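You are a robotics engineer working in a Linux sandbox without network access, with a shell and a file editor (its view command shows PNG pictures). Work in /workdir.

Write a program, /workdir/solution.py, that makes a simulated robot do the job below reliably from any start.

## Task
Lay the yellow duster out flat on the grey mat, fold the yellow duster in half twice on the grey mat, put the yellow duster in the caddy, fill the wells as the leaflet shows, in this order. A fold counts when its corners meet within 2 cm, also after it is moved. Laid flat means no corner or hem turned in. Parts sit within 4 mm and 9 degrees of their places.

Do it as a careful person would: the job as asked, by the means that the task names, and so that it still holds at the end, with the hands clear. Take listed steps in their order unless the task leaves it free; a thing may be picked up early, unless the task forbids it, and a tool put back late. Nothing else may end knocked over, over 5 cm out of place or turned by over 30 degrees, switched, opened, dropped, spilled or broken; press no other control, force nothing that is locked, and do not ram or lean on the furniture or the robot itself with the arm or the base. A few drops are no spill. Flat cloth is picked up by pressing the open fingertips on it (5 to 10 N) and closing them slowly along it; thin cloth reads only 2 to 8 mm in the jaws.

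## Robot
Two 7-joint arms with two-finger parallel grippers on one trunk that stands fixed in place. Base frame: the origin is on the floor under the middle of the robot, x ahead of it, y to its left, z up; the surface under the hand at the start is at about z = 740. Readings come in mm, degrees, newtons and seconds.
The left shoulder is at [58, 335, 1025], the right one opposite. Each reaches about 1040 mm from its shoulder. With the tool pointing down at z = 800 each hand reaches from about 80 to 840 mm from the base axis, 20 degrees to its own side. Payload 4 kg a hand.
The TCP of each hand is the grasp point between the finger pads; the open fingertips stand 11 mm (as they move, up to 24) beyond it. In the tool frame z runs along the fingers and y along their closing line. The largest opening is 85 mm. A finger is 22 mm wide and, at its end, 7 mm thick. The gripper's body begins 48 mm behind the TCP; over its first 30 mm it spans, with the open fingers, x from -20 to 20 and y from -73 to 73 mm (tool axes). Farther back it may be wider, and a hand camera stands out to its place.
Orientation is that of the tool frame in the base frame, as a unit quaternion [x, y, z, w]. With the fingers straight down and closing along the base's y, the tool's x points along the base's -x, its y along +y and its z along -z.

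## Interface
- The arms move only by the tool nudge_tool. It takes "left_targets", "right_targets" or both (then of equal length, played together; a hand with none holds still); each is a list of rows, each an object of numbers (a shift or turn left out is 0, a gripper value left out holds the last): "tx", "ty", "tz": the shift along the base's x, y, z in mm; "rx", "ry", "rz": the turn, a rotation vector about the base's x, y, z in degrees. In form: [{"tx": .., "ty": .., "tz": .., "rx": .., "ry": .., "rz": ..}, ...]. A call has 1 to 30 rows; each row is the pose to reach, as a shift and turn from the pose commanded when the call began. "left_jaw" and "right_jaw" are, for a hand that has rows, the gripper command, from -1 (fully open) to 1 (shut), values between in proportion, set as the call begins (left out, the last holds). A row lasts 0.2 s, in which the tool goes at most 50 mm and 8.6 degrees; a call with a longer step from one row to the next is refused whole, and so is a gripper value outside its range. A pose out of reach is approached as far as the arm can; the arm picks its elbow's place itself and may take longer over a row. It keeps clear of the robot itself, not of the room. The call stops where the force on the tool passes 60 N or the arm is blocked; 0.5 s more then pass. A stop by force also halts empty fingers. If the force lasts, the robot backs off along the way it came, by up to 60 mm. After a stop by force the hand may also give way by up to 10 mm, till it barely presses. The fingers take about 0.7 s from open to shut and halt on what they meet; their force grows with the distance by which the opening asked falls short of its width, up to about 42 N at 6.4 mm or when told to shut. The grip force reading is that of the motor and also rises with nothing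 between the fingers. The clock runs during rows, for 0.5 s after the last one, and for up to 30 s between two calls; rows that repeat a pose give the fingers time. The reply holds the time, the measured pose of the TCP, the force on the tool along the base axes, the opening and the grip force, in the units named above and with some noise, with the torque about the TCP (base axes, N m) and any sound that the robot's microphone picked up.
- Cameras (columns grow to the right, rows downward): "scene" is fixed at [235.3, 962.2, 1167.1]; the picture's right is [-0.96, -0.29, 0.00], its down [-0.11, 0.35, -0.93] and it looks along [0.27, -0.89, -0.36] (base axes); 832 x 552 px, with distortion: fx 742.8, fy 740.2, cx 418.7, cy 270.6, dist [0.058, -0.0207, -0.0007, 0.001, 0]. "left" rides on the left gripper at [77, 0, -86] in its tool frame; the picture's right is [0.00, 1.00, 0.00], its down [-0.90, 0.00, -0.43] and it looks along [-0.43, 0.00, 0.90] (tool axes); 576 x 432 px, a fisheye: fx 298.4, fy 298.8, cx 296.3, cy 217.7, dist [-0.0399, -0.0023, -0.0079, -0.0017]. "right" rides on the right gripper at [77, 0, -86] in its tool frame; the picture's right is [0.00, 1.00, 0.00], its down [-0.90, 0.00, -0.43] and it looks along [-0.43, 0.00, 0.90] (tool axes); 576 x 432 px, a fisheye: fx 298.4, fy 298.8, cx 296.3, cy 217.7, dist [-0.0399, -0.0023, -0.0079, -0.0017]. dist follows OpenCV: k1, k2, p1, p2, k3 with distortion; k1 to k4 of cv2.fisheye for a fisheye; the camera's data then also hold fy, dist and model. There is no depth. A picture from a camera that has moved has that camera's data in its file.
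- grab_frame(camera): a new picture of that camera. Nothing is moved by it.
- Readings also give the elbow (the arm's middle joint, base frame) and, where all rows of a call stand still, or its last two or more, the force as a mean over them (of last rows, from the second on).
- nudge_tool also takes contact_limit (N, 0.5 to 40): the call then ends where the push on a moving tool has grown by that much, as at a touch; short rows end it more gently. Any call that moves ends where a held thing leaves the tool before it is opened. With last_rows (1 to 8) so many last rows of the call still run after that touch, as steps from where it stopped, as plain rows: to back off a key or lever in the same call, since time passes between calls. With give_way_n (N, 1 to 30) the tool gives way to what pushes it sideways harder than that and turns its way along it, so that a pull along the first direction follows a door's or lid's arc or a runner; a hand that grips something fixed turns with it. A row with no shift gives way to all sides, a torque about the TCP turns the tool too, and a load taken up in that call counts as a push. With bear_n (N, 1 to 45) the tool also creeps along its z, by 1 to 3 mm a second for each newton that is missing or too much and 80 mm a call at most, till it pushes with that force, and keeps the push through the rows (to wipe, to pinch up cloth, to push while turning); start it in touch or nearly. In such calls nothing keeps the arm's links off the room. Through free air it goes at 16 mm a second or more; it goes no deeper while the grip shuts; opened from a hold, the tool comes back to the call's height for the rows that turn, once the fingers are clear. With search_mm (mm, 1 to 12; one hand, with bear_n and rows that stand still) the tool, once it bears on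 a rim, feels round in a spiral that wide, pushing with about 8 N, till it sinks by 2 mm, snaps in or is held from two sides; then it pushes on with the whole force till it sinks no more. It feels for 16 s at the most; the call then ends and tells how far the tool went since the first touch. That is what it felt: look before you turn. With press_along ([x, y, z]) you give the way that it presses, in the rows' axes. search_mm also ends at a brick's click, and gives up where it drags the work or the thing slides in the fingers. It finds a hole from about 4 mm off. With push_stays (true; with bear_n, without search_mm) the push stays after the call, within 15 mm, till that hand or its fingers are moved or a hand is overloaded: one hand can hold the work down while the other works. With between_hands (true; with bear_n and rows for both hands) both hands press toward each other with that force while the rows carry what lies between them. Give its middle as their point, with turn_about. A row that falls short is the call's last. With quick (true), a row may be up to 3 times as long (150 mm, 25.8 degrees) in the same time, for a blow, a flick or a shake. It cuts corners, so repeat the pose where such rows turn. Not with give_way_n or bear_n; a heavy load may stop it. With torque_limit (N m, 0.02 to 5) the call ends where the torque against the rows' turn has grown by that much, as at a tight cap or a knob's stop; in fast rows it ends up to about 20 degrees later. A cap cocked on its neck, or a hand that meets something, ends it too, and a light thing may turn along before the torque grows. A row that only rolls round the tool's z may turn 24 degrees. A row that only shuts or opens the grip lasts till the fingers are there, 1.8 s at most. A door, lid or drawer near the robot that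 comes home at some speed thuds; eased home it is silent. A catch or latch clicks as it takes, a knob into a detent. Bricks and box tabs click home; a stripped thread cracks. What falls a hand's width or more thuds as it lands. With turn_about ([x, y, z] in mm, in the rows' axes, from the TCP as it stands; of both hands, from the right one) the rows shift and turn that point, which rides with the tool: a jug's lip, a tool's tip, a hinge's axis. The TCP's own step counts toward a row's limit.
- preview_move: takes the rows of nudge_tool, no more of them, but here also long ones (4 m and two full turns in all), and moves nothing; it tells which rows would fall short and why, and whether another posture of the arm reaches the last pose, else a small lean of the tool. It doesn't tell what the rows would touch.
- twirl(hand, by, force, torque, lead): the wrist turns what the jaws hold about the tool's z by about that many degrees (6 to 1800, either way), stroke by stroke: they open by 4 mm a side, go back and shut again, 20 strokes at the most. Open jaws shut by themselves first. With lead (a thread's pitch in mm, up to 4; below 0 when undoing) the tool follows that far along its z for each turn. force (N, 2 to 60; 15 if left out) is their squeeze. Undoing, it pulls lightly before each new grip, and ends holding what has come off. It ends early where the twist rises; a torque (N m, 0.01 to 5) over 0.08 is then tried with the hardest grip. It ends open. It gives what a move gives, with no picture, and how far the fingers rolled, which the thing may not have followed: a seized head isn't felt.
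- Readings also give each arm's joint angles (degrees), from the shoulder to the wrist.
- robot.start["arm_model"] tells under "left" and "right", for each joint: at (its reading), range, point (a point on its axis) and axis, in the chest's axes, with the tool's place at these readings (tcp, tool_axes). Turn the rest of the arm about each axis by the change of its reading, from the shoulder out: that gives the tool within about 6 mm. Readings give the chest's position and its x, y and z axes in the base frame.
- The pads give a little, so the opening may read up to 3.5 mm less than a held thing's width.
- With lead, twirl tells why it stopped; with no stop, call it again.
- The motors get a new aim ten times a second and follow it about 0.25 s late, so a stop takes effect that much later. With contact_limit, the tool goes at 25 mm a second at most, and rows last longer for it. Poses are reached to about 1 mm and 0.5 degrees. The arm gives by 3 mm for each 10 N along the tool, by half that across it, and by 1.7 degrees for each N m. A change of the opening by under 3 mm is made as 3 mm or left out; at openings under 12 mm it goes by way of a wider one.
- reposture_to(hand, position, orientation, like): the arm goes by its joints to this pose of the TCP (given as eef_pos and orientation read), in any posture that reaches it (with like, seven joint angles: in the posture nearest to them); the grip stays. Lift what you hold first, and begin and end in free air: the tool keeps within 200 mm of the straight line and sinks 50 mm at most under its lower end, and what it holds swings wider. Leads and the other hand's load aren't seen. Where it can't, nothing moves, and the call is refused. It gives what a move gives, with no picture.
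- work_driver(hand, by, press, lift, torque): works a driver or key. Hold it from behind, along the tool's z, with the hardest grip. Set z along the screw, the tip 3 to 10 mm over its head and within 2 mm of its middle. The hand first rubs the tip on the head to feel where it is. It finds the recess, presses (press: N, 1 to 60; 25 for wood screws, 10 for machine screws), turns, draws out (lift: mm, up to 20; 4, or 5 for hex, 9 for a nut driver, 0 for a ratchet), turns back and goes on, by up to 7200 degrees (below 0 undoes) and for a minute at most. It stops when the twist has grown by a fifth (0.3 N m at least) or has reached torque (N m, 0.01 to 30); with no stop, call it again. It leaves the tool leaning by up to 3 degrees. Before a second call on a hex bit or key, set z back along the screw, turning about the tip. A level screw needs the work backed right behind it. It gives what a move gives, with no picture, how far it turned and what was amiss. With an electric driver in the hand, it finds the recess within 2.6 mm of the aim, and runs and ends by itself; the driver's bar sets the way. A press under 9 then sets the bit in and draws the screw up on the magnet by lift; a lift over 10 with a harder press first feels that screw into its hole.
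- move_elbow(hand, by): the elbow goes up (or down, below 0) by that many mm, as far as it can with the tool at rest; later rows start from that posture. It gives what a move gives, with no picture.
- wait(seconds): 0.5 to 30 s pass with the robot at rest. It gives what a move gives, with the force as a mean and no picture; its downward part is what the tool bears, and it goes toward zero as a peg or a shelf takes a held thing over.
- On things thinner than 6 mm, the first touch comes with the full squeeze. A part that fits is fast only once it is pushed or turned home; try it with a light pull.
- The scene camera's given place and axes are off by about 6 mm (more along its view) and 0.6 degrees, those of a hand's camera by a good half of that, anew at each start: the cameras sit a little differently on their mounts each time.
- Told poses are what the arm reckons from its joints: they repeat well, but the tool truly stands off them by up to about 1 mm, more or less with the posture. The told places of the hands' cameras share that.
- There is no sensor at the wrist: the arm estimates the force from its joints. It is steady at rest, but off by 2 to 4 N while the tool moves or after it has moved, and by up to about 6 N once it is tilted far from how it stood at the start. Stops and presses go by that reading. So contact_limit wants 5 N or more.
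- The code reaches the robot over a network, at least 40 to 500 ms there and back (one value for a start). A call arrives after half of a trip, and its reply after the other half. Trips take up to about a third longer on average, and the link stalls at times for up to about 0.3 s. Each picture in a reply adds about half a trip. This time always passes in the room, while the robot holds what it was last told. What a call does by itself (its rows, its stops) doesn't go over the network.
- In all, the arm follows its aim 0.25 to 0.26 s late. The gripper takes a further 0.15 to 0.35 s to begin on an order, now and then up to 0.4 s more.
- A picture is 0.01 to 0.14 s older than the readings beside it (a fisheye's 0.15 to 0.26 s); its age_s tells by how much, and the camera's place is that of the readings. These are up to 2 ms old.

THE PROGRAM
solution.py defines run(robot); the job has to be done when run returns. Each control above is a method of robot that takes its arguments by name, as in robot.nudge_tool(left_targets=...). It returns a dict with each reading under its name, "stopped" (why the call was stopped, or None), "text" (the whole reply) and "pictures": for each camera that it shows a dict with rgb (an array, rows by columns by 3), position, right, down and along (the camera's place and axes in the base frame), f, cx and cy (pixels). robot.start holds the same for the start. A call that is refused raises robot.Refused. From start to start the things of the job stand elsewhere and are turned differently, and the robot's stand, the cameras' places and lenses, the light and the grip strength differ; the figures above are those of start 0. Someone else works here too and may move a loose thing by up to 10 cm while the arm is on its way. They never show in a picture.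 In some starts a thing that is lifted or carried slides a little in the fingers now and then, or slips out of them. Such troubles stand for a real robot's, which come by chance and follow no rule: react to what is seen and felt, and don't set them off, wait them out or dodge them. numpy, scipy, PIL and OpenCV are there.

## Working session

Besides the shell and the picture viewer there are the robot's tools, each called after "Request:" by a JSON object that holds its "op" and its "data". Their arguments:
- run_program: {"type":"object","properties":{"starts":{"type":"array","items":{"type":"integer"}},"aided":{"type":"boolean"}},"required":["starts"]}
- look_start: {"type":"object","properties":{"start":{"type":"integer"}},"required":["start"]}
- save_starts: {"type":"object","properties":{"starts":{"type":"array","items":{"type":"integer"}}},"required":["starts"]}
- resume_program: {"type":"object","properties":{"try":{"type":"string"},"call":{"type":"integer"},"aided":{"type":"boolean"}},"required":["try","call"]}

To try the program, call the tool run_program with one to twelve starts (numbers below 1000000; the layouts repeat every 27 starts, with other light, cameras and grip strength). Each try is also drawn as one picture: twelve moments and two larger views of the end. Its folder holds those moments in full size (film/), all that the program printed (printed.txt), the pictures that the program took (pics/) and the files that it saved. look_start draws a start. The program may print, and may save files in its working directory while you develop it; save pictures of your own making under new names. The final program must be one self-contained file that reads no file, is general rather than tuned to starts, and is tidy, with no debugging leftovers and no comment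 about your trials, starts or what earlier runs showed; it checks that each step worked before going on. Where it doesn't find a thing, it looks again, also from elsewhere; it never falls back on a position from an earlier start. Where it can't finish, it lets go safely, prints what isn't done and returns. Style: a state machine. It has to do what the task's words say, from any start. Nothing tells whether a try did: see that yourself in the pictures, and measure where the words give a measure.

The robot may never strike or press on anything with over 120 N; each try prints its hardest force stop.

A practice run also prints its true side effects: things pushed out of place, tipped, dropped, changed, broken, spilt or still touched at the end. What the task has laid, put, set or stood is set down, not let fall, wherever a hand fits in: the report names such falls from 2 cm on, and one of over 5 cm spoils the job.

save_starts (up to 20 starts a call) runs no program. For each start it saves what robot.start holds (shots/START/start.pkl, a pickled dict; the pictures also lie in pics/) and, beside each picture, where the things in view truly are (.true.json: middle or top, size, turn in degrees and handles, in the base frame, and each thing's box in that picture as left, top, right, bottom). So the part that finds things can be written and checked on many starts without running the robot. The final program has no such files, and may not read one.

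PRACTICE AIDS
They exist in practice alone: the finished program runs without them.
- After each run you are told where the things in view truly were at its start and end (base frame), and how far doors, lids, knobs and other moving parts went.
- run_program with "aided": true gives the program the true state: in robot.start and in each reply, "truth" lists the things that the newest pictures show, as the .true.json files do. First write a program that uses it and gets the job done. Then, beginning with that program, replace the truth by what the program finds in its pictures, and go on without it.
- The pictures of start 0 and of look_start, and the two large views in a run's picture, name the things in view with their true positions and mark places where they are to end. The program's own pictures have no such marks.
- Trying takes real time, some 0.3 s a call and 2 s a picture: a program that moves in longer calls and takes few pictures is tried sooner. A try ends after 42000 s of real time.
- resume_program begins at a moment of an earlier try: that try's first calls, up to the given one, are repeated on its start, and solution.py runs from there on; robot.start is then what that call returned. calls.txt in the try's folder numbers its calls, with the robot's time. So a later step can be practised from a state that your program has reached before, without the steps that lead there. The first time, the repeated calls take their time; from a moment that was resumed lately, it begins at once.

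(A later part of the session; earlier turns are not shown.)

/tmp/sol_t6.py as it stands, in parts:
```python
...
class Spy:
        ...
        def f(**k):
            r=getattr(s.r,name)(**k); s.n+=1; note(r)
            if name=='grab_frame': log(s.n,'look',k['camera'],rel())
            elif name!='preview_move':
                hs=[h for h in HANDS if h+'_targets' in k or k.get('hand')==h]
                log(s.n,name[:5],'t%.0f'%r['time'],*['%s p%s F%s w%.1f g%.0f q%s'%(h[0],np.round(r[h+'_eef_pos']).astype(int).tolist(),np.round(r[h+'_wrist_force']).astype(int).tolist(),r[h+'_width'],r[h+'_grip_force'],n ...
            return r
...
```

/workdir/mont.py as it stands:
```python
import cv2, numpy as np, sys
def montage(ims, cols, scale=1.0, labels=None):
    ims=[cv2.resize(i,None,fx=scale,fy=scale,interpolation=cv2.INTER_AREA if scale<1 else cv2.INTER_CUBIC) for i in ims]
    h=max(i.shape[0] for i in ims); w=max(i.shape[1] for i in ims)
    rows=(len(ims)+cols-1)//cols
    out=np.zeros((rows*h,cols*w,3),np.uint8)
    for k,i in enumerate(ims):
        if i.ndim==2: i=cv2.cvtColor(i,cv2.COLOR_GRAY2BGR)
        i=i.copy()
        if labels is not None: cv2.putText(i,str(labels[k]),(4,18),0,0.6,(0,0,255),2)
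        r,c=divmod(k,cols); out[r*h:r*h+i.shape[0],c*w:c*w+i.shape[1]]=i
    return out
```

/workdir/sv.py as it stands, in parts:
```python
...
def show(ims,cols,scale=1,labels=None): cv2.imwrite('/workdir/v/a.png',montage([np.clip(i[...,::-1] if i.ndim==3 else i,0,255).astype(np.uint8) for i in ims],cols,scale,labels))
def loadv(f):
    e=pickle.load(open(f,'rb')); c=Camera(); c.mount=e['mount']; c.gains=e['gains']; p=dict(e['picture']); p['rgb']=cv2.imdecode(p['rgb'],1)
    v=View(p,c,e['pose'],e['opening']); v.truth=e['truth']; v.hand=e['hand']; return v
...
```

```bash
cd /workdir; grep -v nudge runs/123_start724/log.txt | cut -c1-150; python - <<E
from sv import *
d='runs/123_start724'
fs=sorted(glob.glob(d+'/view*l.pkl'))[1:]
show([loadv(f).raw for f in fs[:8]],4,0.8,[f[-8:] for f in fs])
E
```

```text
/workdir/runs/123_start724
## fold_twice 0 [[-18, -156, 2], [-21, 109, 25], [-25, 146, 17], [-14, -141, 2]] top 41 open 0.47
#> grip 10.8
2 look left [[-18, -156, 2], [-14, 136, 1], [-22, 149, 1], [-14, -141, 2]] top 17 open 0.49
13 look left [[-18, -156, 2], [-20, 106, 25], [-24, 146, 16], [-13, -141, 2]] top 40 open 0.47
#> grip 10.8
15 look left [[-18, -156, 2], [-14, 133, 1], [-22, 149, 1], [-13, -141, 2]] top 18 open 0.49
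28 look left [[-18, -156, 2], [-23, 136, 2], [-31, 145, 3], [-13, -142, 2]] top 29 open 0.47
#> grip 2.4
## smooth_packet 35 [[-16, -157, 1], [-15, -163, 1], [-14, -155, 13], [-13, -142, 1]] top 18 open 0.28
38 look left [[-16, -157, 1], [-15, -163, 1], [-14, -155, 13], [-13, -142, 1]] top 18 open 0.28
#> packet [155. 157.] 0
45 look right [[-16, -157, 1], [-14, -164, 1], [-14, -156, 9], [-13, -142, 1]] top 18 open 0.28
## patted [[-16, -157, 1], [-14, -164, 1], [-14, -156, 9], [-13, -142, 1]] top 18 open 0.28
54 look left [[-15, -158, 1], [-14, -166, 1], [-14, -162, 8], [-13, -142, 1]] top 18 open 0.28
#> packet [153. 159.] -1
## end 54 [[-15, -158, 1], [-14, -166, 1], [-14, -162, 8], [-13, -142, 1]] top 18 open 0.28
```

View /workdir/v/a.png

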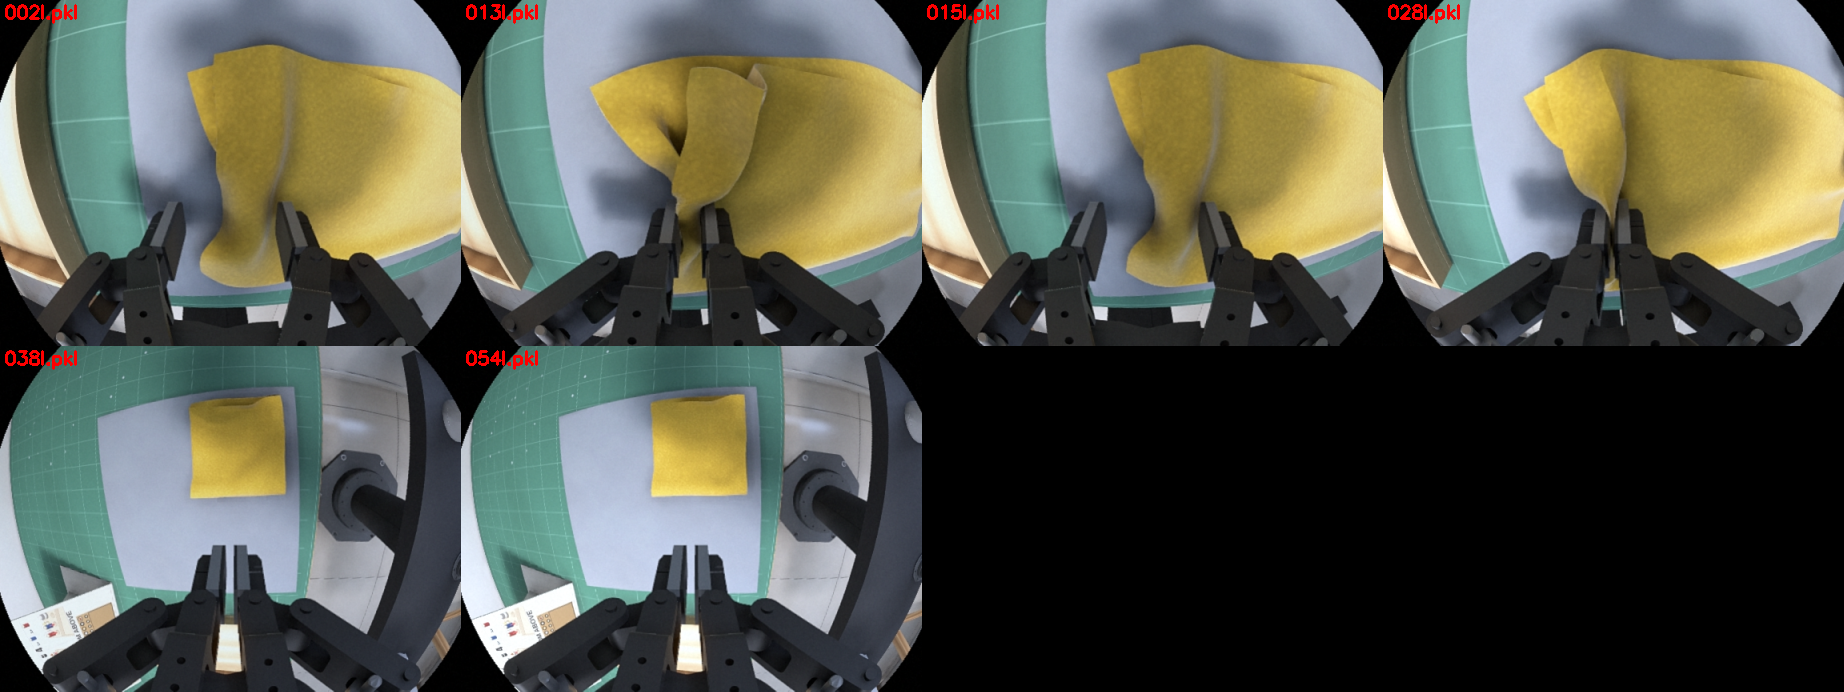

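```bash
cd /workdir; wc -l src/*.py; cat src/y_job.py
```

```text
   99 src/a_geometry.py
  342 src/b_robot.py
  127 src/c_mat.py
  102 src/d_duster.py
   92 src/e_fit.py
   46 src/e_things.py
   74 src/f_caddy.py
   91 src/g_bottles.py
  518 src/h_cloth.py
  153 src/i_plan.py
  201 src/j_fill.py
   82 src/y_job.py
 1927 total
# ---------------------------------------------------------------- the state machine

MOST_STATES, MOST_SETBACKS, MOST_REPEATS = 200, 20, 4


class Job(DusterSteps, BottleSteps):
    """Each state is a method that returns the next one, or raises a Setback."""

    def __init__(self, robot):
        self.rig = ClothHands(robot)
        self.survey_views = [self.rig.view(hand, robot.start["pictures"][hand]) for hand in HANDS]
        self.mat = self.duster = self.caddy = self.leaflet = None
        self.flat = self.stowed = False
        self.lays = self.stretches = self.folds = self.tugs = 0
        self.pulls = []
        self.held = self.grasp = self.goal = self.roll = None
        self.bottles, self.brought, self.filled, self.failed, self.phantoms = {}, set(), [], [], []

    def balance(self, views):
        for camera in self.rig.cameras.values():
            camera.balance([view for view in views if view.camera is camera])

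    def survey(self):
        """Find the mat, and calibrate both hands' cameras on it."""
        rig, views = self.rig, self.survey_views
        self.balance(views)
        mat = guess_mat(views)
        if mat is None:
            return self.look_around
        rig.repose(LEFT, rig.viewpoint(LEFT, mat.at(0, 330), 130, 330))
        rig.repose(RIGHT, rig.viewpoint(RIGHT, mat.origin, 150, 380))
        views = views + [rig.look(RIGHT), rig.look_at(RIGHT, mat.at(0, -30), 310, 350)]
        rig.fly({RIGHT: parking(mat, RIGHT)})
        views += [rig.look_at(LEFT, mat.origin, yaw, distance) for yaw, distance in ((230, 380), (60, 340))]
        self.balance(views)
        self.mat = fit_mat(views, mat, list(rig.cameras.values()))
        self.park(LEFT)
        return self.find_duster

    def look_around(self):
        """Look at the table from other places, each hand on its own side."""
        for hand in HANDS:
            spot = np.array([CHANCE.uniform(400, 650), SIGN[hand] * CHANCE.uniform(150, 300), TABLE_Z])
            self.rig.repose(hand, self.rig.viewpoint(hand, spot, 180 - SIGN[hand] * 70, 450))
            self.survey_views.append(self.rig.look(hand))
        if guess_mat(self.survey_views) is None:
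            raise Setback("the mat was not found")
        return self.survey

    def recovery(self):
        return self.recover_bottle if self.stowed else self.recover_duster if self.mat else self.look_around

    def finish(self):
        """Put down whatever is still held, take the hands clear, and tell what is not done."""
        try:
            if self.mat:
                self.put_down()
                self.park(*HANDS)
        except Setback as setback:
            print(f"finish: {setback}")
        steps = {"lay the duster flat": self.flat, "fold it once": self.folds > 0, "fold it twice": self.folds > 1,
                 "put it in the caddy": self.stowed, **{f"put the {kind.name} in its well": kind in self.filled for kind in KINDS}}
        undone = [step for step, done in steps.items() if not done]
        print("Not done: " + "; ".join(undone) if undone else "All done.")

    def run(self):
        state, setbacks = self.survey, []
        for _ in range(MOST_STATES):
            try:
                state = state()
            except Setback as setback:
                setbacks.append(f"{state.__name__}: {setback}")
                print(setbacks[-1])
                hopeless = len(setbacks) > MOST_SETBACKS or setbacks.count(setbacks[-1]) > MOST_REPEATS
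                state = None if hopeless else self.recovery()
            if state is None:
                break
        self.finish()


def run(robot):
    Job(robot).run()
```

```bash
cd /workdir; cat src/h_cloth.py
```

```text
# ---------------------------------------------------------------- handling the duster

PINCH = 46.0
GATHER = 38.0
SWEEP, TAB, SWEEP_LEANS = 50.0, 46.0, (2.5, 5.0)
GRIPS = {LEFT: np.array([23.0, -23, 0]), RIGHT: np.array([-20.0, -30, 0])}
PLEATS = {LEFT: -45, RIGHT: 0}
LEANS = {LEFT: (10, 50), RIGHT: (10, 44)}
CORNER_WAYS = np.array([toward(angle) for angle in (-45, 45, 135, 225)])
SIDE_CORNERS = {"right": {LEFT: 3, RIGHT: 0}, "left": {LEFT: 2, RIGHT: 1}, "near": {LEFT: 2, RIGHT: 3}, "far": {LEFT: 1, RIGHT: 0}}
SIGN = {LEFT: 1, RIGHT: -1}


def pressing(force=7):
    return {"bear_n": force, "press_along": [0, 0, -1]}


def parking(mat, hand):
    return mat.at(-80, SIGN[hand] * 290, 240), mat.tool(180 - SIGN[hand] * 50)


def pad_at(point, tool, opening, outward):
    """The pose that has the outer pad's end over the point, the finger's lowest edge at its height."""
    across = tool[:, 1] * np.sign(tool[:, 1] @ outward)
    lift = max(0.0, -7 * across[2]) + 11 * abs(tool[2, 0])
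    return point - tool[:, 2] * tip_length(opening) - across * opening / 2 + UP * lift, tool


def way_off_rim(site, point, wanted):
    """The tug at the point, nearest to the wanted one, that leaves the site all on the mat or all off it."""
    def beyond(points):
        over = np.abs(points[..., :2]) - MAT_HALF
        return np.where(over.max(-1) > 0, norm(np.maximum(over, 0)), over.max(-1))

    for size, angle in itertools.product(range(0, 61, 6), range(0, 360, 30)):
        by, margin = wanted + size * toward(angle), 5 if size else 0
        track = beyond(point + np.linspace(0, 1, 20)[:, None] * by)
        climbs = ((track[1:] < 14) & (track[1:] < track[:-1] - 0.01) & (track[:-1] > 0)).any()
        if not climbs and (beyond(site + by).min() > 9 + margin or beyond(site + by).max() < -5 - margin):
            return by
    return wanted


class ClothHands(Rig):
    """The grips for cloth."""

    def press(self, hands, force=7):
        for _ in range(4):
            self.hold(hands, rows=3, **pressing(force))
            if all(self.force(hand)[2] > force - 2.5 for hand in hands):
                return
        raise Setback("the fingertips found nothing to press on")

    def check_grip(self, hands, least=0.6):
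        for hand in hands:
            if self.opening(hand) < least:
                raise Setback(f"the {hand} hand does not hold the duster")

    def touch(self, places, opening, force=7):
        """Bring the fingertips down on the places, which are points with tools, and press."""
        self.go({hand: [tips_on(point + UP * z, tool, opening) for z in (30, 2)] for hand, (point, tool) in places.items()})
        self.press(places, force)

    def ease(self, hands):
        """Rise until the fingertips are just clear."""
        heights = {hand: self.pose(hand)[0][2] + 1.2 for hand in hands}
        for _ in range(6):
            low = [hand for hand in hands if self.pose(hand)[0][2] < heights[hand]]
            if low:
                self.nudge({hand: [{"tz": 3.0}] for hand in low})

    def tighten(self, hands):
        """Shut again those fingers that have halted short of their full squeeze."""
        weak = [hand for hand in hands if self.squeeze(hand) < 12]
        for opening in (5, 0) if weak else ():
            self.hold(weak, dict.fromkeys(weak, opening))

    def pinch(self, places, opening, steps=0, force=7):
        """Press the open fingertips on the cloth and close them slowly along it."""
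        self.touch(places, opening, force)
        for gap in np.linspace(opening, 13, steps + 1)[1:]:
            self.hold(places, dict.fromkeys(places, gap), **pressing(force))
        self.hold(places, dict.fromkeys(places, 0), rows=2, **pressing(force))
        self.ease(places)
        self.tighten(places)

    def sweep_edge(self, hand, edge, tool, outward):
        """Pinch all layers at an edge: one fingertip pins them, while the other sweeps the edge up to it.

        The hand leans outward more and more, which keeps the sweeping fingertip down on the mat.
        """
        gaps, axis = [*np.linspace(SWEEP, 13, 6), 0], np.cross(outward, UP)
        lean = (SWEEP_LEANS[1] - SWEEP_LEANS[0]) / (len(gaps) - 1)
        pose = pad_at(edge + outward * (SWEEP - TAB), turn(-SWEEP_LEANS[0] * axis) @ tool, SWEEP, outward)
        self.go({hand: [raised(pose, z) for z in (35, 18, 2)]})
        self.press([hand])
        for last, gap in zip(gaps, gaps[1:]):
            by = outward * ((max(gap, 2) - last) / 2 + np.radians(lean) * tip_length(gap))
            step = dict(zip(("tx", "ty", "rx", "ry"), [*by[:2], *(-lean * axis[:2])]))
            self.nudge({hand: [{key: k * step[key] for key in step} for k in ((0, 1) if gap else (0, 0.5, 1))]}, {hand: gap}, **pressing())
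        self.ease([hand])
        self.tighten([hand])

    def wipe(self, shifts):
        """Slide the fingertips along the cloth, pressing on it."""
        count = int(max(norm(by) for by in shifts.values()) / 8) + 1
        shares = np.minimum(np.arange(1, count + 2) / count, 1)[:30]
        self.nudge({hand: [{"tx": by[0] * k, "ty": by[1] * k} for k in shares] for hand, by in shifts.items()}, **pressing())

    def pat(self, hand, point, tool, by=None):
        """Press the shut fingertips on the point, and slide them if a shift is given."""
        pose = tips_on(point, tool, 0)
        self.fly({hand: raised(pose, 30)}, {hand: 0}, TABLE_Z + 70)
        self.go({hand: raised(pose, 2)}, step=8)
        self.press([hand])
        if by is not None:
            self.wipe({hand: by})
        self.rise([hand], 30)

    def set_tips(self, tugs):
        """Press the shut fingertips on the cloth. Each hand has a point and a shift for which it needs room."""
        places, other = {}, None
        for hand, (point, by) in sorted(tugs.items(), reverse=True):
            outward = unit(level(point - self.arms[hand].shoulder))
            tools = [attitude(180 - 70 * SIGN[hand], lean * outward) for lean in range(0, 46, 5)]
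            tool = self.roomy(hand, tools, lambda tool: [tips_on(point + k * by + UP * 50, tool, 0) for k in (0, 1)], 8, other)
            places[hand], other = (point, tool), tips_on(point + by / 2 + UP * 25, tool, 0)
        self.fly({hand: tips_on(point + UP * 40, tool, 0) for hand, (point, tool) in places.items()}, dict.fromkeys(tugs, 0), TABLE_Z + 90)
        self.touch(places, 0)

    def pin(self, hand, point):
        """Hold the cloth down until the hand is moved again."""
        self.set_tips({hand: (point, np.zeros(3))})
        self.hold([hand], rows=2, push_stays=True, **pressing())

    def tug(self, tugs):
        """Drag the top layer with the shut fingertips. Each hand has a point and a shift."""
        self.set_tips(tugs)
        self.wipe({hand: by for hand, (_, by) in tugs.items()})
        self.rise(tugs, 50)

    def rise(self, hands, height):
        self.nudge({hand: [{"tz": height * k} for k in (0.3, 1.0)] for hand in hands})

    def carry(self, paths, **options):
        """Move with the cloth in the hands, and check that it is still there."""
        stopped = self.move(paths, **{"swing": 5, **options})
        self.check_grip(paths)
        if stopped:
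            raise Setback(f"a move with the duster was stopped: {stopped}")


class DusterSteps:
    """The states that bring the duster from the table into the caddy."""

    def park(self, *hands):
        self.rig.fly({hand: parking(self.mat, hand) for hand in hands})

    def see_mat_top(self, x, y):
        """The duster on the mat, seen by the left hand from more places until its whole outline is known."""
        self.park(RIGHT)
        views = []
        for shift in ((0, 20), (0, -35), (0, 85), (-80, 0), (80, 0)):
            self.rig.fly({LEFT: self.rig.viewpoint(LEFT, self.mat.at(x + shift[0], y + shift[1]), 90, 380)}, {LEFT: 4}, near=40)
            views.append(self.rig.look(LEFT))
            patch = Patch(views, self.mat, (-300, 300), (-300, 300))
            if patch.is_edge.all():
                break
        return patch

    def find_duster(self):
        """Look for the duster beside the mat, from more places until its left corners are seen."""
        views, aim = [], self.mat.at(160, -310)
        for yaw, distance in ((290, 400), (200, 400), (150, 400), (200, 480)):
            views.append(self.rig.look_at(RIGHT, aim, yaw, distance))
            try:
                patch = Patch(views[::-1], self.mat, (-300, 600), (-620, 300), -3)
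            except Setback:
                aim = self.mat.at(0, -150)
                continue
            aim = self.mat.world(patch.centre)
            if all(corner is not None for corner in patch.corners()[1:3]) and patch.is_edge.mean() > 0.85:
                self.duster = patch
                return self.clear_corners
        raise Setback("the duster's corners were not found")

    def left_edge(self):
        """The duster's left corners by the hand that takes them, and that edge's frame."""
        far, near = self.duster.corners()[1:3]
        return {LEFT: near, RIGHT: far}, Frame([0, 0, 0], heading(far - near))

    def corner_pose(self, hand, point, turned, other=None):
        """The pose at a corner, the left edge being turned so far; the hand leans as little as its room allows."""
        way = toward(self.mat.yaw + turned + PLEATS[hand])
        poses = [tips_on(point, attitude(heading(way) + 180, lean * way), 0) for lean in range(*LEANS[hand], 2)]
        return self.rig.roomy(hand, poses, lambda pose: [pose], 8, other)

    def corner_paths(self, steps):
        """Both hands' poses for steps that give each hand's point and how far the left edge is turned."""
        right = [self.corner_pose(RIGHT, points[RIGHT], turned) for points, turned in steps]
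        left = [self.corner_pose(LEFT, points[LEFT], turned, other) for (points, turned), other in zip(steps, right)]
        return {LEFT: left, RIGHT: right}

    def clear_corners(self):
        """Tug a corner aside if it is too far away, or if its pinch would lie across the mat's rim."""
        corners, edge = self.left_edge()

        def in_reach(pull):
            return all(self.rig.arms[hand].slack(self.corner_pose(hand, self.mat.world(
                corner + edge.world(GRIPS[hand]) - edge.ex * pull), edge.yaw)) > 4 for hand, corner in corners.items())

        pull = 0 if in_reach(0) else next((pull + 25 for pull in range(10, 200, 10) if in_reach(pull)), 0)
        for hand, corner in corners.items():
            site = corner + edge.world([GRIPS[hand] + toward(PLEATS[hand] + 90) * across * (GATHER / 2 + 7) - [drawn, 0, 0]
                                        for across in (-1, 0, 1) for drawn in (0, 14 * (hand == RIGHT))])
            point = corner + edge.at(SIGN[hand] * 14, -14)
            by = way_off_rim(site, point, -edge.ex * pull * (hand == LEFT))
            if norm(by) > 0:
                self.rig.tug({RIGHT: (self.mat.world(point + UP * 3), by @ self.mat.axes)})
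                return self.find_duster
        return self.lay_flat

    def pinch_corner(self, hand, corner, edge, tool):
        """Look at the corner again from close by, then pinch it; harder, if it is not caught."""
        rig, mat = self.rig, self.mat
        behind = mat.world(corner + edge.world(GRIPS[hand])) - tool @ [20, 0, 65]
        for force in (7, 10, 10):
            rig.fly({hand: tips_on(behind + UP * 15, tool, GATHER)}, {hand: GATHER}, TABLE_Z + 90)
            near = [(value - 70, value + 70) for value in corner[:2]]
            seen = Patch([rig.look(hand)], mat, *near, corner[2]).corner(edge.yaw + 90 + 45 * SIGN[hand])
            if seen is None or norm(seen - corner) > 35:
                raise Setback("the duster's corner is not where it was")
            point = mat.world(seen + edge.world(GRIPS[hand]))
            rig.pinch({hand: (point + UP * 2, tool)}, GATHER, force=force)
            if rig.opening(hand) > 1.0:
                return point
        raise Setback(f"the {hand} hand did not catch its corner of the duster")

    def lay_flat(self):
        """Pinch the two left corners, let the duster hang out beside the mat and draw it down onto it."""
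        rig, mat = self.rig, self.mat
        corners, edge = self.left_edge()
        if norm(corners[LEFT] - corners[RIGHT]) < DUSTER - 60:
            raise Setback("the duster's left edge is not spread out")
        above = self.corner_paths([({hand: mat.world(corners[hand] + edge.world(GRIPS[hand])) + UP * 30 for hand in HANDS}, edge.yaw)])
        self.park(LEFT)
        rig.fly({RIGHT: self.corner_pose(RIGHT, mat.world(corners[RIGHT] + [-30, -60, 100]), edge.yaw)}, height=TABLE_Z + 120)
        grips = {LEFT: self.pinch_corner(LEFT, corners[LEFT], edge, above[LEFT][0][1])}
        grips[RIGHT] = self.pinch_corner(RIGHT, corners[RIGHT] - edge.ex * GATHER / 3, edge, above[RIGHT][0][1])

        outward = {LEFT: toward(mat.yaw + 135), RIGHT: mat.ey}
        ends = {hand: mat.world(GRIPS[hand] + [-SIGN[hand] * DUSTER / 2, DUSTER / 2, 1]) - outward[hand] * GATHER / 2 for hand in HANDS}
        hung = {hand: ends[hand] - mat.ey * 280 + UP * (mat.local(ends[hand])[1] + 160) for hand in HANDS}

        def short_of(points, *ways):
            return [({hand: points[hand] - mat.ey * back + UP * z for hand in HANDS}, 0) for back, z in ways]

        rig.carry(self.corner_paths([({hand: grips[hand] + (hung[hand] - grips[hand]) * [t, t, t ** 0.7] for hand in HANDS},
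                                      edge.yaw * (1 - t)) for t in np.linspace(0, 1, 9)[1:]]), step=25)
        rig.carry(self.corner_paths(short_of(hung, (-20, -30)) + short_of(ends, (50, 60), (-25, 30))), step=20)
        rig.carry(self.corner_paths(short_of(ends, (-46, 8))), step=8)
        rig.hold(HANDS, dict.fromkeys(HANDS, GATHER))
        rig.rise(HANDS, 50)
        self.flat, self.stretches, self.folds, self.lays = False, 0, 0, self.lays + 1
        self.pulls = [("right", [0, -18, 0]), ("left", [0, 0, 0])]
        return self.check_flat

    def note(self, *a):
        pass

    def check_flat(self):
        """Go on to fold if the duster lies square and flat. If a few pulls do not make it so, lay it anew."""
        self.duster = patch = self.see_mat_top(-10, (30, 0, 15)[min(self.stretches, 2)])
        corners = patch.corners(0)
        if any(corner is None for corner in corners):
            raise Setback("a corner of the duster is hidden")
        sides = norm(np.roll(corners, -1, 0) - corners)
        self.note(sides.round(), patch.hollows(corners).round(), round(patch.area / DUSTER ** 2, 3))
        whole = min(sides) > DUSTER - 10 and max(patch.hollows(corners)) < 15 and patch.area > (0.931 - 0.004 * self.lays) * DUSTER ** 2
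        if not self.pulls and whole and np.abs(corners).max() < MAT_HALF - 12:
            self.flat = True
            return self.fold_once
        if self.stretches == 0 and sides[3] < DUSTER - 10:
            self.pulls = [("far", [55, 0, 0]), ("near", [0, 0, 0])] + self.pulls
        return self.stretch if self.stretches < 6 else self.lay_flat

    def stretch(self):
        """Draw the two corners of a side to their places, or beyond them to unroll the hem of the opposite side."""
        corners = self.duster.corners(0)
        gaps = level(CORNER_WAYS * (DUSTER / np.sqrt(2) + 1) - corners)
        worst = max(SIDE_CORNERS, key=lambda side: sum(norm(gaps[k]) + gaps[k] @ CORNER_WAYS[k] for k in SIDE_CORNERS[side].values()))
        side, beyond = self.pulls.pop(0) if self.pulls else (worst, 0)
        self.stretches += 1
        self.rig.tug({hand: (self.mat.world(corners[k] - CORNER_WAYS[k] * 18), (gaps[k] + beyond) @ self.mat.axes)
                      for hand, k in SIDE_CORNERS[side].items()})
        return self.check_flat

    def lift_crease(self, places):
        """Lift the pinched crease a little. A hand that has missed it pinches again, further in."""
        rig, inward = self.rig, unit(places[RIGHT][0] - places[LEFT][0])
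        for further in (6, 12, 18):
            rig.rise(HANDS, 25)
            lost = [hand for hand in HANDS if rig.opening(hand) < 1.0]
            self.note("lost", lost, rig.opening(LEFT), rig.opening(RIGHT))
            if not lost:
                return
            rig.nudge({hand: [{"tz": 0.0 if hand in lost else -22.0}] * 2 for hand in HANDS}, dict.fromkeys(lost, PINCH))
            rig.pinch({hand: (places[hand][0] + further * SIGN[hand] * inward, places[hand][1]) for hand in lost}, PINCH, 7)
        rig.check_grip(HANDS, 1.0)

    def lay_crease(self, sides, tools):
        """Let the halves hang from the crease, draw that taut, and lay them down toward the robot."""
        rig, mat = self.rig, self.mat
        hems = -np.clip(mat.origin[0] - 580, 0, 24)

        def path(*steps):
            poses = {LEFT: [], RIGHT: []}
            for (back, z), hand in itertools.product(steps, (RIGHT, LEFT)):
                choices = [tips_on(mat.at(hems - back, sides[hand], z), turn(-lean * mat.ey) @ tools[hand], 0)
                           for lean in (12, 18, 6, 24, 0, 30, -6, -12)]
                poses[hand].append(rig.roomy(hand, choices, lambda pose: [pose], 4, poses[RIGHT][-1] if hand == LEFT else None))
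            return poses

        hung, pulls = (-85, 178), []
        rig.carry({hand: [raised(rig.pose(hand), 45)] + poses for hand, poses in path(hung).items()}, step=20)
        while len(pulls) < 6 and (len(pulls) < 2 or pulls[-1] < pulls[0] + 1.5) and max(pulls, default=0) < 3.5:
            sides = {hand: sides[hand] + 1.5 * SIGN[hand] for hand in HANDS}
            rig.carry(path(hung))
            pulls.append((rig.force(RIGHT) - rig.force(LEFT)) @ mat.ey / 2)
        rig.carry(path((-65, 136), (-43, 116), (-1, 76), (45, 28), (61, 10), (126, 9)), step=10)
        rig.move(path((134, 12)), dict.fromkeys(HANDS, 22), step=4)
        rig.move(path((162, 16), (166, 80)), step=10)

    def fold_once(self):
        """Fold by the middles of the side edges. The far half comes on top, the hems to the mat's middle."""
        rig, mat, patch = self.rig, self.mat, self.duster
        corners = patch.corners()
        grips = {LEFT: (corners[1] + corners[2]) / 2, RIGHT: (corners[0] + corners[3]) / 2}
        for hand, grip in grips.items():
            grip[1] = SIGN[hand] * (patch.extent(90 * SIGN[hand], grip[0] - 35, grip[0] + 35) - 14)
        tools, askew = {LEFT: mat.tool(90), RIGHT: mat.tool(270)}, turn(UP * (heading(grips[LEFT] - grips[RIGHT]) - 90))
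        places = {hand: (mat.world(grips[hand]), askew @ tools[hand]) for hand in HANDS}
        rig.fly({hand: tips_on(point + UP * 50, tool, PINCH) for hand, (point, tool) in places.items()}, dict.fromkeys(HANDS, PINCH))
        rig.pinch(places, PINCH, 7)
        self.lift_crease(places)
        self.lay_crease({hand: grip[1] for hand, grip in grips.items()}, tools)
        self.folds, self.tugs = 1, 0
        return self.check_strip

    def strip_ends(self):
        """The ends of the hems, by the hand on their side."""
        patch = self.duster
        hem = patch.extent(0, -100, 100)
        ends = patch.outline[patch.outline[:, 0] > hem - 45, 1]
        if abs(patch.span(0, -100, 100) - DUSTER / 2) > 30 or abs(np.ptp(ends) - DUSTER) > 45:
            raise Setback("the duster is not folded in half")
        return {hand: np.array([hem, np.percentile(ends, 50 + 47 * SIGN[hand]), 2.5]) for hand in HANDS}

    def check_strip(self):
        """Tug the upper half until it lies a little to the right of the lower one, as the next fold wants it."""
        rig, mat = self.rig, self.mat
        self.duster = self.see_mat_top(-75, 0)
        ends, sights = self.strip_ends(), {hand: mat.yaw + 45 * SIGN[hand] for hand in HANDS}
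        rig.fly({hand: rig.viewpoint(hand, mat.world(ends[hand]), sights[hand] + 180, 140, -40 * toward(sights[hand])) for hand in HANDS},
                dict.fromkeys(HANDS, 0), near=40)
        y, left_x, clear = layer_offset(rig.look(LEFT), mat, ends[LEFT], SIDES[1], SIDES[0])
        fits = abs(ends[LEFT][1] - ends[RIGHT][1] + y - DUSTER + 7) < 12
        y, left_x = (y, left_x) if clear > 0.015 and fits and y < -2 and -12 < left_x < 20 else (0, 4)
        right_x, _, clear = layer_offset(rig.look(RIGHT), mat, ends[RIGHT], SIDES[0], SIDES[3])
        right_x = right_x if clear > 0.028 and -14 < right_x < 12 else 6
        shifts = {LEFT: np.array([-1.15 * left_x, -4.5 - y, 0]), RIGHT: np.array([-2 - right_x, -4.5 - y, 0])}
        self.note("strip", round(left_x), round(y), round(right_x))
        if np.abs(list(shifts.values())).max() < 4.5 + max(self.tugs - 1, 0) or self.tugs > 4:
            return self.fold_twice
        self.tugs += 1
        rig.tug({hand: (mat.world(ends[hand] + [-65, -35 * SIGN[hand] + min(y, 0) * (hand == LEFT), 0]), (by + 1.3 * unit(by)) @ mat.axes)
                 for hand, by in shifts.items()})
        return self.check_strip

    def fold_twice(self):
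        """Pinch the middle of the left end while the right hand pins the layers, and carry it over to the right end."""
        rig, mat, patch = self.rig, self.mat, self.duster
        start, goal = self.strip_ends().values()
        pin = mat.world(goal + [-22, 50, 0])
        for end, sign, back in ((start, 1, 86), (goal, -1, 83)):
            end[0] = patch.extent(0, *(end[1] - 25 * sign + np.array([-15, 15]))) - back
            end[1:] = sign * patch.extent(90 * sign, end[0] - 8, end[0] + 8), 0
        rig.fly({LEFT: (mat.world(start) + UP * 140, mat.tool(180))}, {LEFT: SWEEP})
        rig.pin(RIGHT, pin)
        for last in (False, False, True):
            rig.sweep_edge(LEFT, mat.world(start), mat.tool(180), mat.ey)
            self.note("grip", rig.opening(LEFT))
            if last or 2.9 < rig.opening(LEFT) < 7.5:
                break
            rig.shift({LEFT: mat.ey * SWEEP / 2}, jaws={LEFT: SWEEP}, step=6)
        rig.rise([RIGHT], 30)
        rig.fly({RIGHT: (mat.at(0, -350, 250), mat.tool(230))}, near=40)
        rig.check_grip([LEFT], 1.2)
        start, goal = start - [0, TAB, 0], goal + [0, TAB - 6, 0]

        def at(point, lean):
            return rig.roomy(LEFT, [tips_at(mat.world(point), mat.tool(180, 0, lean - less)) for less in range(0, 36, 2)], lambda pose: [pose])

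        def over(angle):
            sin, cos = np.sin(angle), np.cos(angle)
            point = (start + goal + (start - goal) * cos * (1 - 0.06 * sin)) / 2 + UP * max(104 * sin, 30 * (cos < 0))
            return at(point, 15 * angle / np.pi - 5)

        rig.carry({LEFT: [over(angle) for angle in np.radians(range(15, 181, 15))]}, step=10, swing=2)
        rig.move({LEFT: at(goal + [0, -4, 30], 10)}, {LEFT: 44}, step=4)
        rig.move({LEFT: at(goal + [0, -60, 30], 10)}, step=6)
        rig.move({LEFT: [at(goal + [0, -70, 80], 10), at(goal + [0, -60, 140], 0)]}, step=15)
        self.folds = 2
        return self.smooth_packet

    def see_packet(self):
        self.duster = patch = self.see_mat_top(-75, -60)
        self.note("packet", np.round(patch.size), round(patch.yaw))
        if not is_quarter(patch) or patch.corner(-45) is None:
            raise Setback("the duster is not folded twice")
        return patch

    def smooth_packet(self):
        """Press down the top corner, which the pinch has curled, and draw the top layer taut."""
        rig, mat = self.rig, self.mat
        corner = level(self.see_packet().corner(-45))
        self.park(LEFT)
        rig.pat(RIGHT, mat.world(corner + [-14, 14, 7]), mat.tool(225))
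        self.patted()
        rig.pat(RIGHT, mat.world(corner + [-25, 30, 7]), mat.tool(135), -8 * mat.ey)
        return self.stow

    def patted(self):
        pass

    def scoop(self, fold):
        """Slide one finger of the left hand under the fold, and shut the other one on it."""
        rig, mat = self.rig, self.mat

        def reach(way, z, opening):
            return {LEFT: pad_at(fold - mat.ey * way + UP * z, mat.tool(180, 0, -45), opening, mat.ey)}

        rig.fly(reach(-15, 50, 50))
        rig.go(reach(-15, 1, 50), step=12)
        rig.go(reach(4, 1, 50), step=4)
        for opening in (42, 34, 26, 18, 10, 0):
            rig.move(reach(4, 1 + (50 - opening) / 12, opening), {LEFT: opening}, step=2)
        rig.tighten([LEFT])
        self.note("grip", rig.opening(LEFT))
        rig.check_grip([LEFT], 1.2)

    def bay(self):
        return Frame(self.caddy.at(BAY_X, 0, -CADDY_DEPTH), self.caddy.yaw)

    def stow(self):
        """Take the duster by its fold, and draw it into the caddy's bay."""
        rig, mat = self.rig, self.mat
        x, y, _ = self.see_packet().centre
        self.see_caddy()
        bay = self.bay()

        def path(*steps):
            return {LEFT: [tips_at(bay.at(0, y, z), bay.tool(180, 0, -lean)) for y, z, lean in steps]}

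        rig.fly({LEFT: rig.viewpoint(LEFT, mat.at(x, y + 75), 180, 220)}, {LEFT: 50}, near=40)
        fold = mat.at(x, Patch([rig.look(LEFT)], mat, (-300, 300), (-300, 300), 12).extent(90, x - 15, x + 15))
        self.scoop(fold)
        rig.carry({LEFT: tips_at(fold + UP * 45, mat.tool(180, 0, -45))}, step=10)
        rig.carry(path((-120, 48, 45), (-20, 48, 35)), step=12)
        rig.carry(path((46, 35, 20), (68, 14, 10)), step=10)
        rig.move(path((68, 20, 10)), {LEFT: 20}, step=4)
        rig.move(path((76, 45, 10), (84, 120, 0)), step=12)
        self.tugs = 0
        return self.check_stowed

    def check_stowed(self):
        """See that the duster lies folded in the bay. If its top layer has slid, it looks longer: then draw that back."""
        rig, view, bay = self.rig, self.see_caddy()[-1].view, self.bay()
        patch = Patch([view], bay, (-150, 150), (-200, 150), 8)
        self.note("stowed", np.round(patch.size), patch.centre.round(), np.abs(patch.outline[:, :2]).max(0))
        if not is_quarter(patch) or (np.abs(patch.outline[:, :2]) > np.add(BAY_HALF, 15)).any():
            raise Setback("the duster does not lie folded in the caddy")
        hem = patch.extent(0, -40, 40)
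        slid = 2 * (patch.span(90, hem - 35, hem - 8) - DUSTER / 2 + 2)
        self.note("slid", round(slid))
        if slid > 16 and not self.tugs:
            self.tugs = 1
            point = bay.at(hem - 25, slid + 30 - patch.extent(270, hem - 35, hem - 8), 8)
            rig.pat(LEFT, point, bay.tool(135), -min(slid + 2, 40) * (bay.ey + 0.3 * bay.ex))
            return self.check_stowed
        self.stowed = True
        return self.find_bottles

    def put_down(self):
        """Lower the hands that hold something until it touches, open them and lift them clear."""
        rig = self.rig
        holding = [hand for hand in HANDS if 0.6 < rig.opening(hand) < 9 and rig.squeeze(hand) > 3 or hand == LEFT and self.holds()]
        if holding:
            rig.move({hand: tips_on(np.r_[rig.pose(hand)[0][:2], MAT_Z + 10], rig.pose(hand)[1], 0) for hand in holding}, step=5, contact_limit=7)
            rig.hold(holding, dict.fromkeys(holding, PINCH), rows=2)
        rig.move({hand: at_least(rig.pose(hand), TRAVEL_Z) for hand in HANDS}, step=15)

    def recover_duster(self):
        """Let go of the duster, and go on from the way it lies."""
        self.put_down()
        try:
            patch = self.see_mat_top(-10, 0)
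        except Setback:
            return self.check_stowed if self.folds == 2 else self.find_duster
        if np.abs(patch.centre[:2]).max() > MAT_HALF - 30:
            return self.check_stowed if self.folds == 2 else self.find_duster
        if self.folds and is_quarter(patch):
            return self.smooth_packet
        if self.folds and patch.area < 0.62 * DUSTER ** 2:
            self.tugs = 0
            return self.check_strip
        self.folds, self.stretches, self.pulls = 0, 2, []
        return self.check_flat
```

```bash
cd /workdir; cat build.py; cat dev/log.py; grep -n "note(\|patted\|peek_held\|\.cost\|truth" src/*.py
```

```text
"""python build.py [devfile ...]  -> solution.py (src/[a-y]_*.py, then dev files)"""
import glob,sys
parts=[open(f).read().strip('\n') for f in sorted(glob.glob('/workdir/src/[a-y]_*.py'))]
open('/workdir/lib.py','w').write('\n\n\n'.join(parts)+'\n')
parts+=[open(f).read().strip('\n') for f in sys.argv[1:]]
open('/workdir/solution.py','w').write('\n\n\n'.join(parts)+'\n')
# dev logging
import pickle, functools, os
LOG=open('log.txt','w'); TRUTH={}; VIEWS=[]
def log(*a): print(*a,file=LOG,flush=True)
def note(r):
    for t in r.get('truth') or []: TRUTH[t['name']+('_top' if 'top' in t else '')]=t
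class Spy:
    def __init__(s,robot): s.r=robot; s.start=robot.start; s.Refused=robot.Refused; s.n=0; note(robot.start)
    def __getattr__(s,name):
        def f(**k):
            r=getattr(s.r,name)(**k); s.n+=1; note(r)
            if name=='grab_frame': log(s.n,'look',k['camera'],rel())
            elif name!='preview_move':
                hs=[h for h in HANDS if h+'_targets' in k or k.get('hand')==h]
                log(s.n,name[:5],'t%.0f'%r['time'],*['%s p%s F%s w%.1f g%.0f q%s'%(h[0],np.round(r[h+'_eef_pos']).astype(int).tolist(),np.round(r[h+'_wrist_force']).astype(int).tolist(),r[h+'_width'],r[h+'_grip_force'],np.round(r[h+'_joint angles']).astype(int).tolist()) for h in hs],r['stopped'] or '',r.get('sound') or '')
            return r
        return f
BOT={}
def rel():
    if JOB and JOB.caddy:
        out=[]
        for k,t in TRUTH.items():
            if ('paint' in k or 'glue' in k or k=='caddy') and 'shirt' not in k:
                now=[*t['centre'],t['tilt'],t['yaw'] if k=='caddy' else 0]
                if k not in BOT or np.abs(np.subtract(now,BOT[k])).max()>1: BOT[k]=now; out.append('%s%s'%(k[:3],[int(x) for x in now]))
        if JOB.bottles or JOB.filled: return ' '.join(out)
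    if 'yellow duster' not in TRUTH or 'grey mat' not in TRUTH: return ''
    t=TRUTH['grey mat']; m=JOB.mat if JOB and JOB.mat else Frame([*t['centre'][:2],744],wrap(t['yaw']+90)); d=TRUTH['yellow duster']
    return '%s top %d open %.2f'%(np.round(m.local(d['own_corners'])).astype(int).tolist(),d['top_z']-744,d['lies_open'])
JOB=None
log(os.getcwd()); np.set_printoptions(suppress=True,linewidth=200)
Job.note=lambda self,*a: log('#>',*a)
Job.patted=lambda self: (self.rig.look(RIGHT), log('## patted',rel()))
def peek_held(self):
    self.rig.look(LEFT); b=self.in_hand(); log('#> inhand',self.rig.robot.n,b.kind.name,b.guess.round(4).tolist())
Job.peek_held=peek_held
def traced(f):
    @functools.wraps(f)
    def g(self,*a,**k):
        log('##',f.__name__,self.rig.robot.n,rel())
        pickle.dump(dict(state=f.__name__,cameras={h:(c.mount,c.gains) for h,c in self.rig.cameras.items()},mat=self.mat and (self.mat.origin,self.mat.yaw)),open('state.pkl','wb'))
        try: return f(self,*a,**k)
        except Setback as e: log('!!',f.__name__,e); raise
    return g
for name in 'survey find_duster clear_corners lay_flat check_flat stretch fold_once check_strip fold_twice untuck smooth_packet recover_duster look_around stow check_stowed find_bottles fetch set_aside insert check_wells finish recover_bottle'.split():
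    if hasattr(Job,name): setattr(Job,name,traced(getattr(Job,name)))
_view=Rig.view
def view(self,hand,picture):
    p=dict(picture); p['rgb']=cv2.imencode('.png',p['rgb'])[1]
    pickle.dump(dict(hand=hand,picture=p,pose=self.pose(hand),opening=self.opening(hand),truth=dict(TRUTH),mount=self.cameras[hand].mount,gains=self.cameras[hand].gains),open('view%03d%s.pkl'%(self.robot.n,hand[0]),'wb'))
    return _view(self,hand,picture)
Rig.view=view
def run(robot):
    global JOB
    JOB=Job(Spy(robot)); JOB.run(); log('## end',JOB.rig.robot.n,rel())
src/h_cloth.py:268:    def note(self, *a):
src/h_cloth.py:278:        self.note(sides.round(), patch.hollows(corners).round(), round(patch.area / DUSTER ** 2, 3))
src/h_cloth.py:304:            self.note("lost", lost, rig.opening(LEFT), rig.opening(RIGHT))
src/h_cloth.py:372:        self.note("strip", round(left_x), round(y), round(right_x))
src/h_cloth.py:392:            self.note("grip", rig.opening(LEFT))
src/h_cloth.py:418:        self.note("packet", np.round(patch.size), round(patch.yaw))
src/h_cloth.py:429:        self.patted()
src/h_cloth.py:433:    def patted(self):
src/h_cloth.py:449:        self.note("grip", rig.opening(LEFT))
src/h_cloth.py:480:        self.note("stowed", np.round(patch.size), patch.centre.round(), np.abs(patch.outline[:, :2]).max(0))
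src/h_cloth.py:485:        self.note("slid", round(slid))
src/i_plan.py:143:        for grasp in sorted(grasps, key=lambda grasp: grasp.cost()):
src/i_plan.py:144:            cost = grasp.cost() + 8 * sum((other.kind, other.angle, other.width) == (kind, grasp.angle, grasp.width) for other in failed)
src/i_plan.py:150:        self.cost = budget
src/j_fill.py:36:            self.note("wells", round(score, 2), self.caddy.local(caddy.at(100, 0)).round(1))
src/j_fill.py:70:                self.note(kind.name, round(bottle.score, 2), bottle.guess.round(2))
src/j_fill.py:86:        self.note(self.grasp.kind.name, self.grasp.height, self.grasp.angle, self.grasp.sees_foot, roll, self.goal.guess.round(1), self.roll, round(planner.cost))
src/j_fill.py:91:        self.note("seen", round(seen.score, 2), (seen.guess - bottle.guess).round(2))
src/j_fill.py:115:        self.note("grip", rig.opening(LEFT), rig.squeeze(LEFT))
src/j_fill.py:143:        self.peek_held()
src/j_fill.py:147:    def peek_held(self):
src/j_fill.py:163:        self.note("down", (self.in_hand().at(0) - self.goal.at(0)).round(1), rig.force(LEFT))
src/j_fill.py:176:        self.note("sunk", (self.in_hand().at(0) - self.goal.at(0)).round(1), rig.force(LEFT))
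src/j_fill.py:179:            self.note("searched", (self.in_hand().at(0) - self.goal.at(0)).round(1))
```

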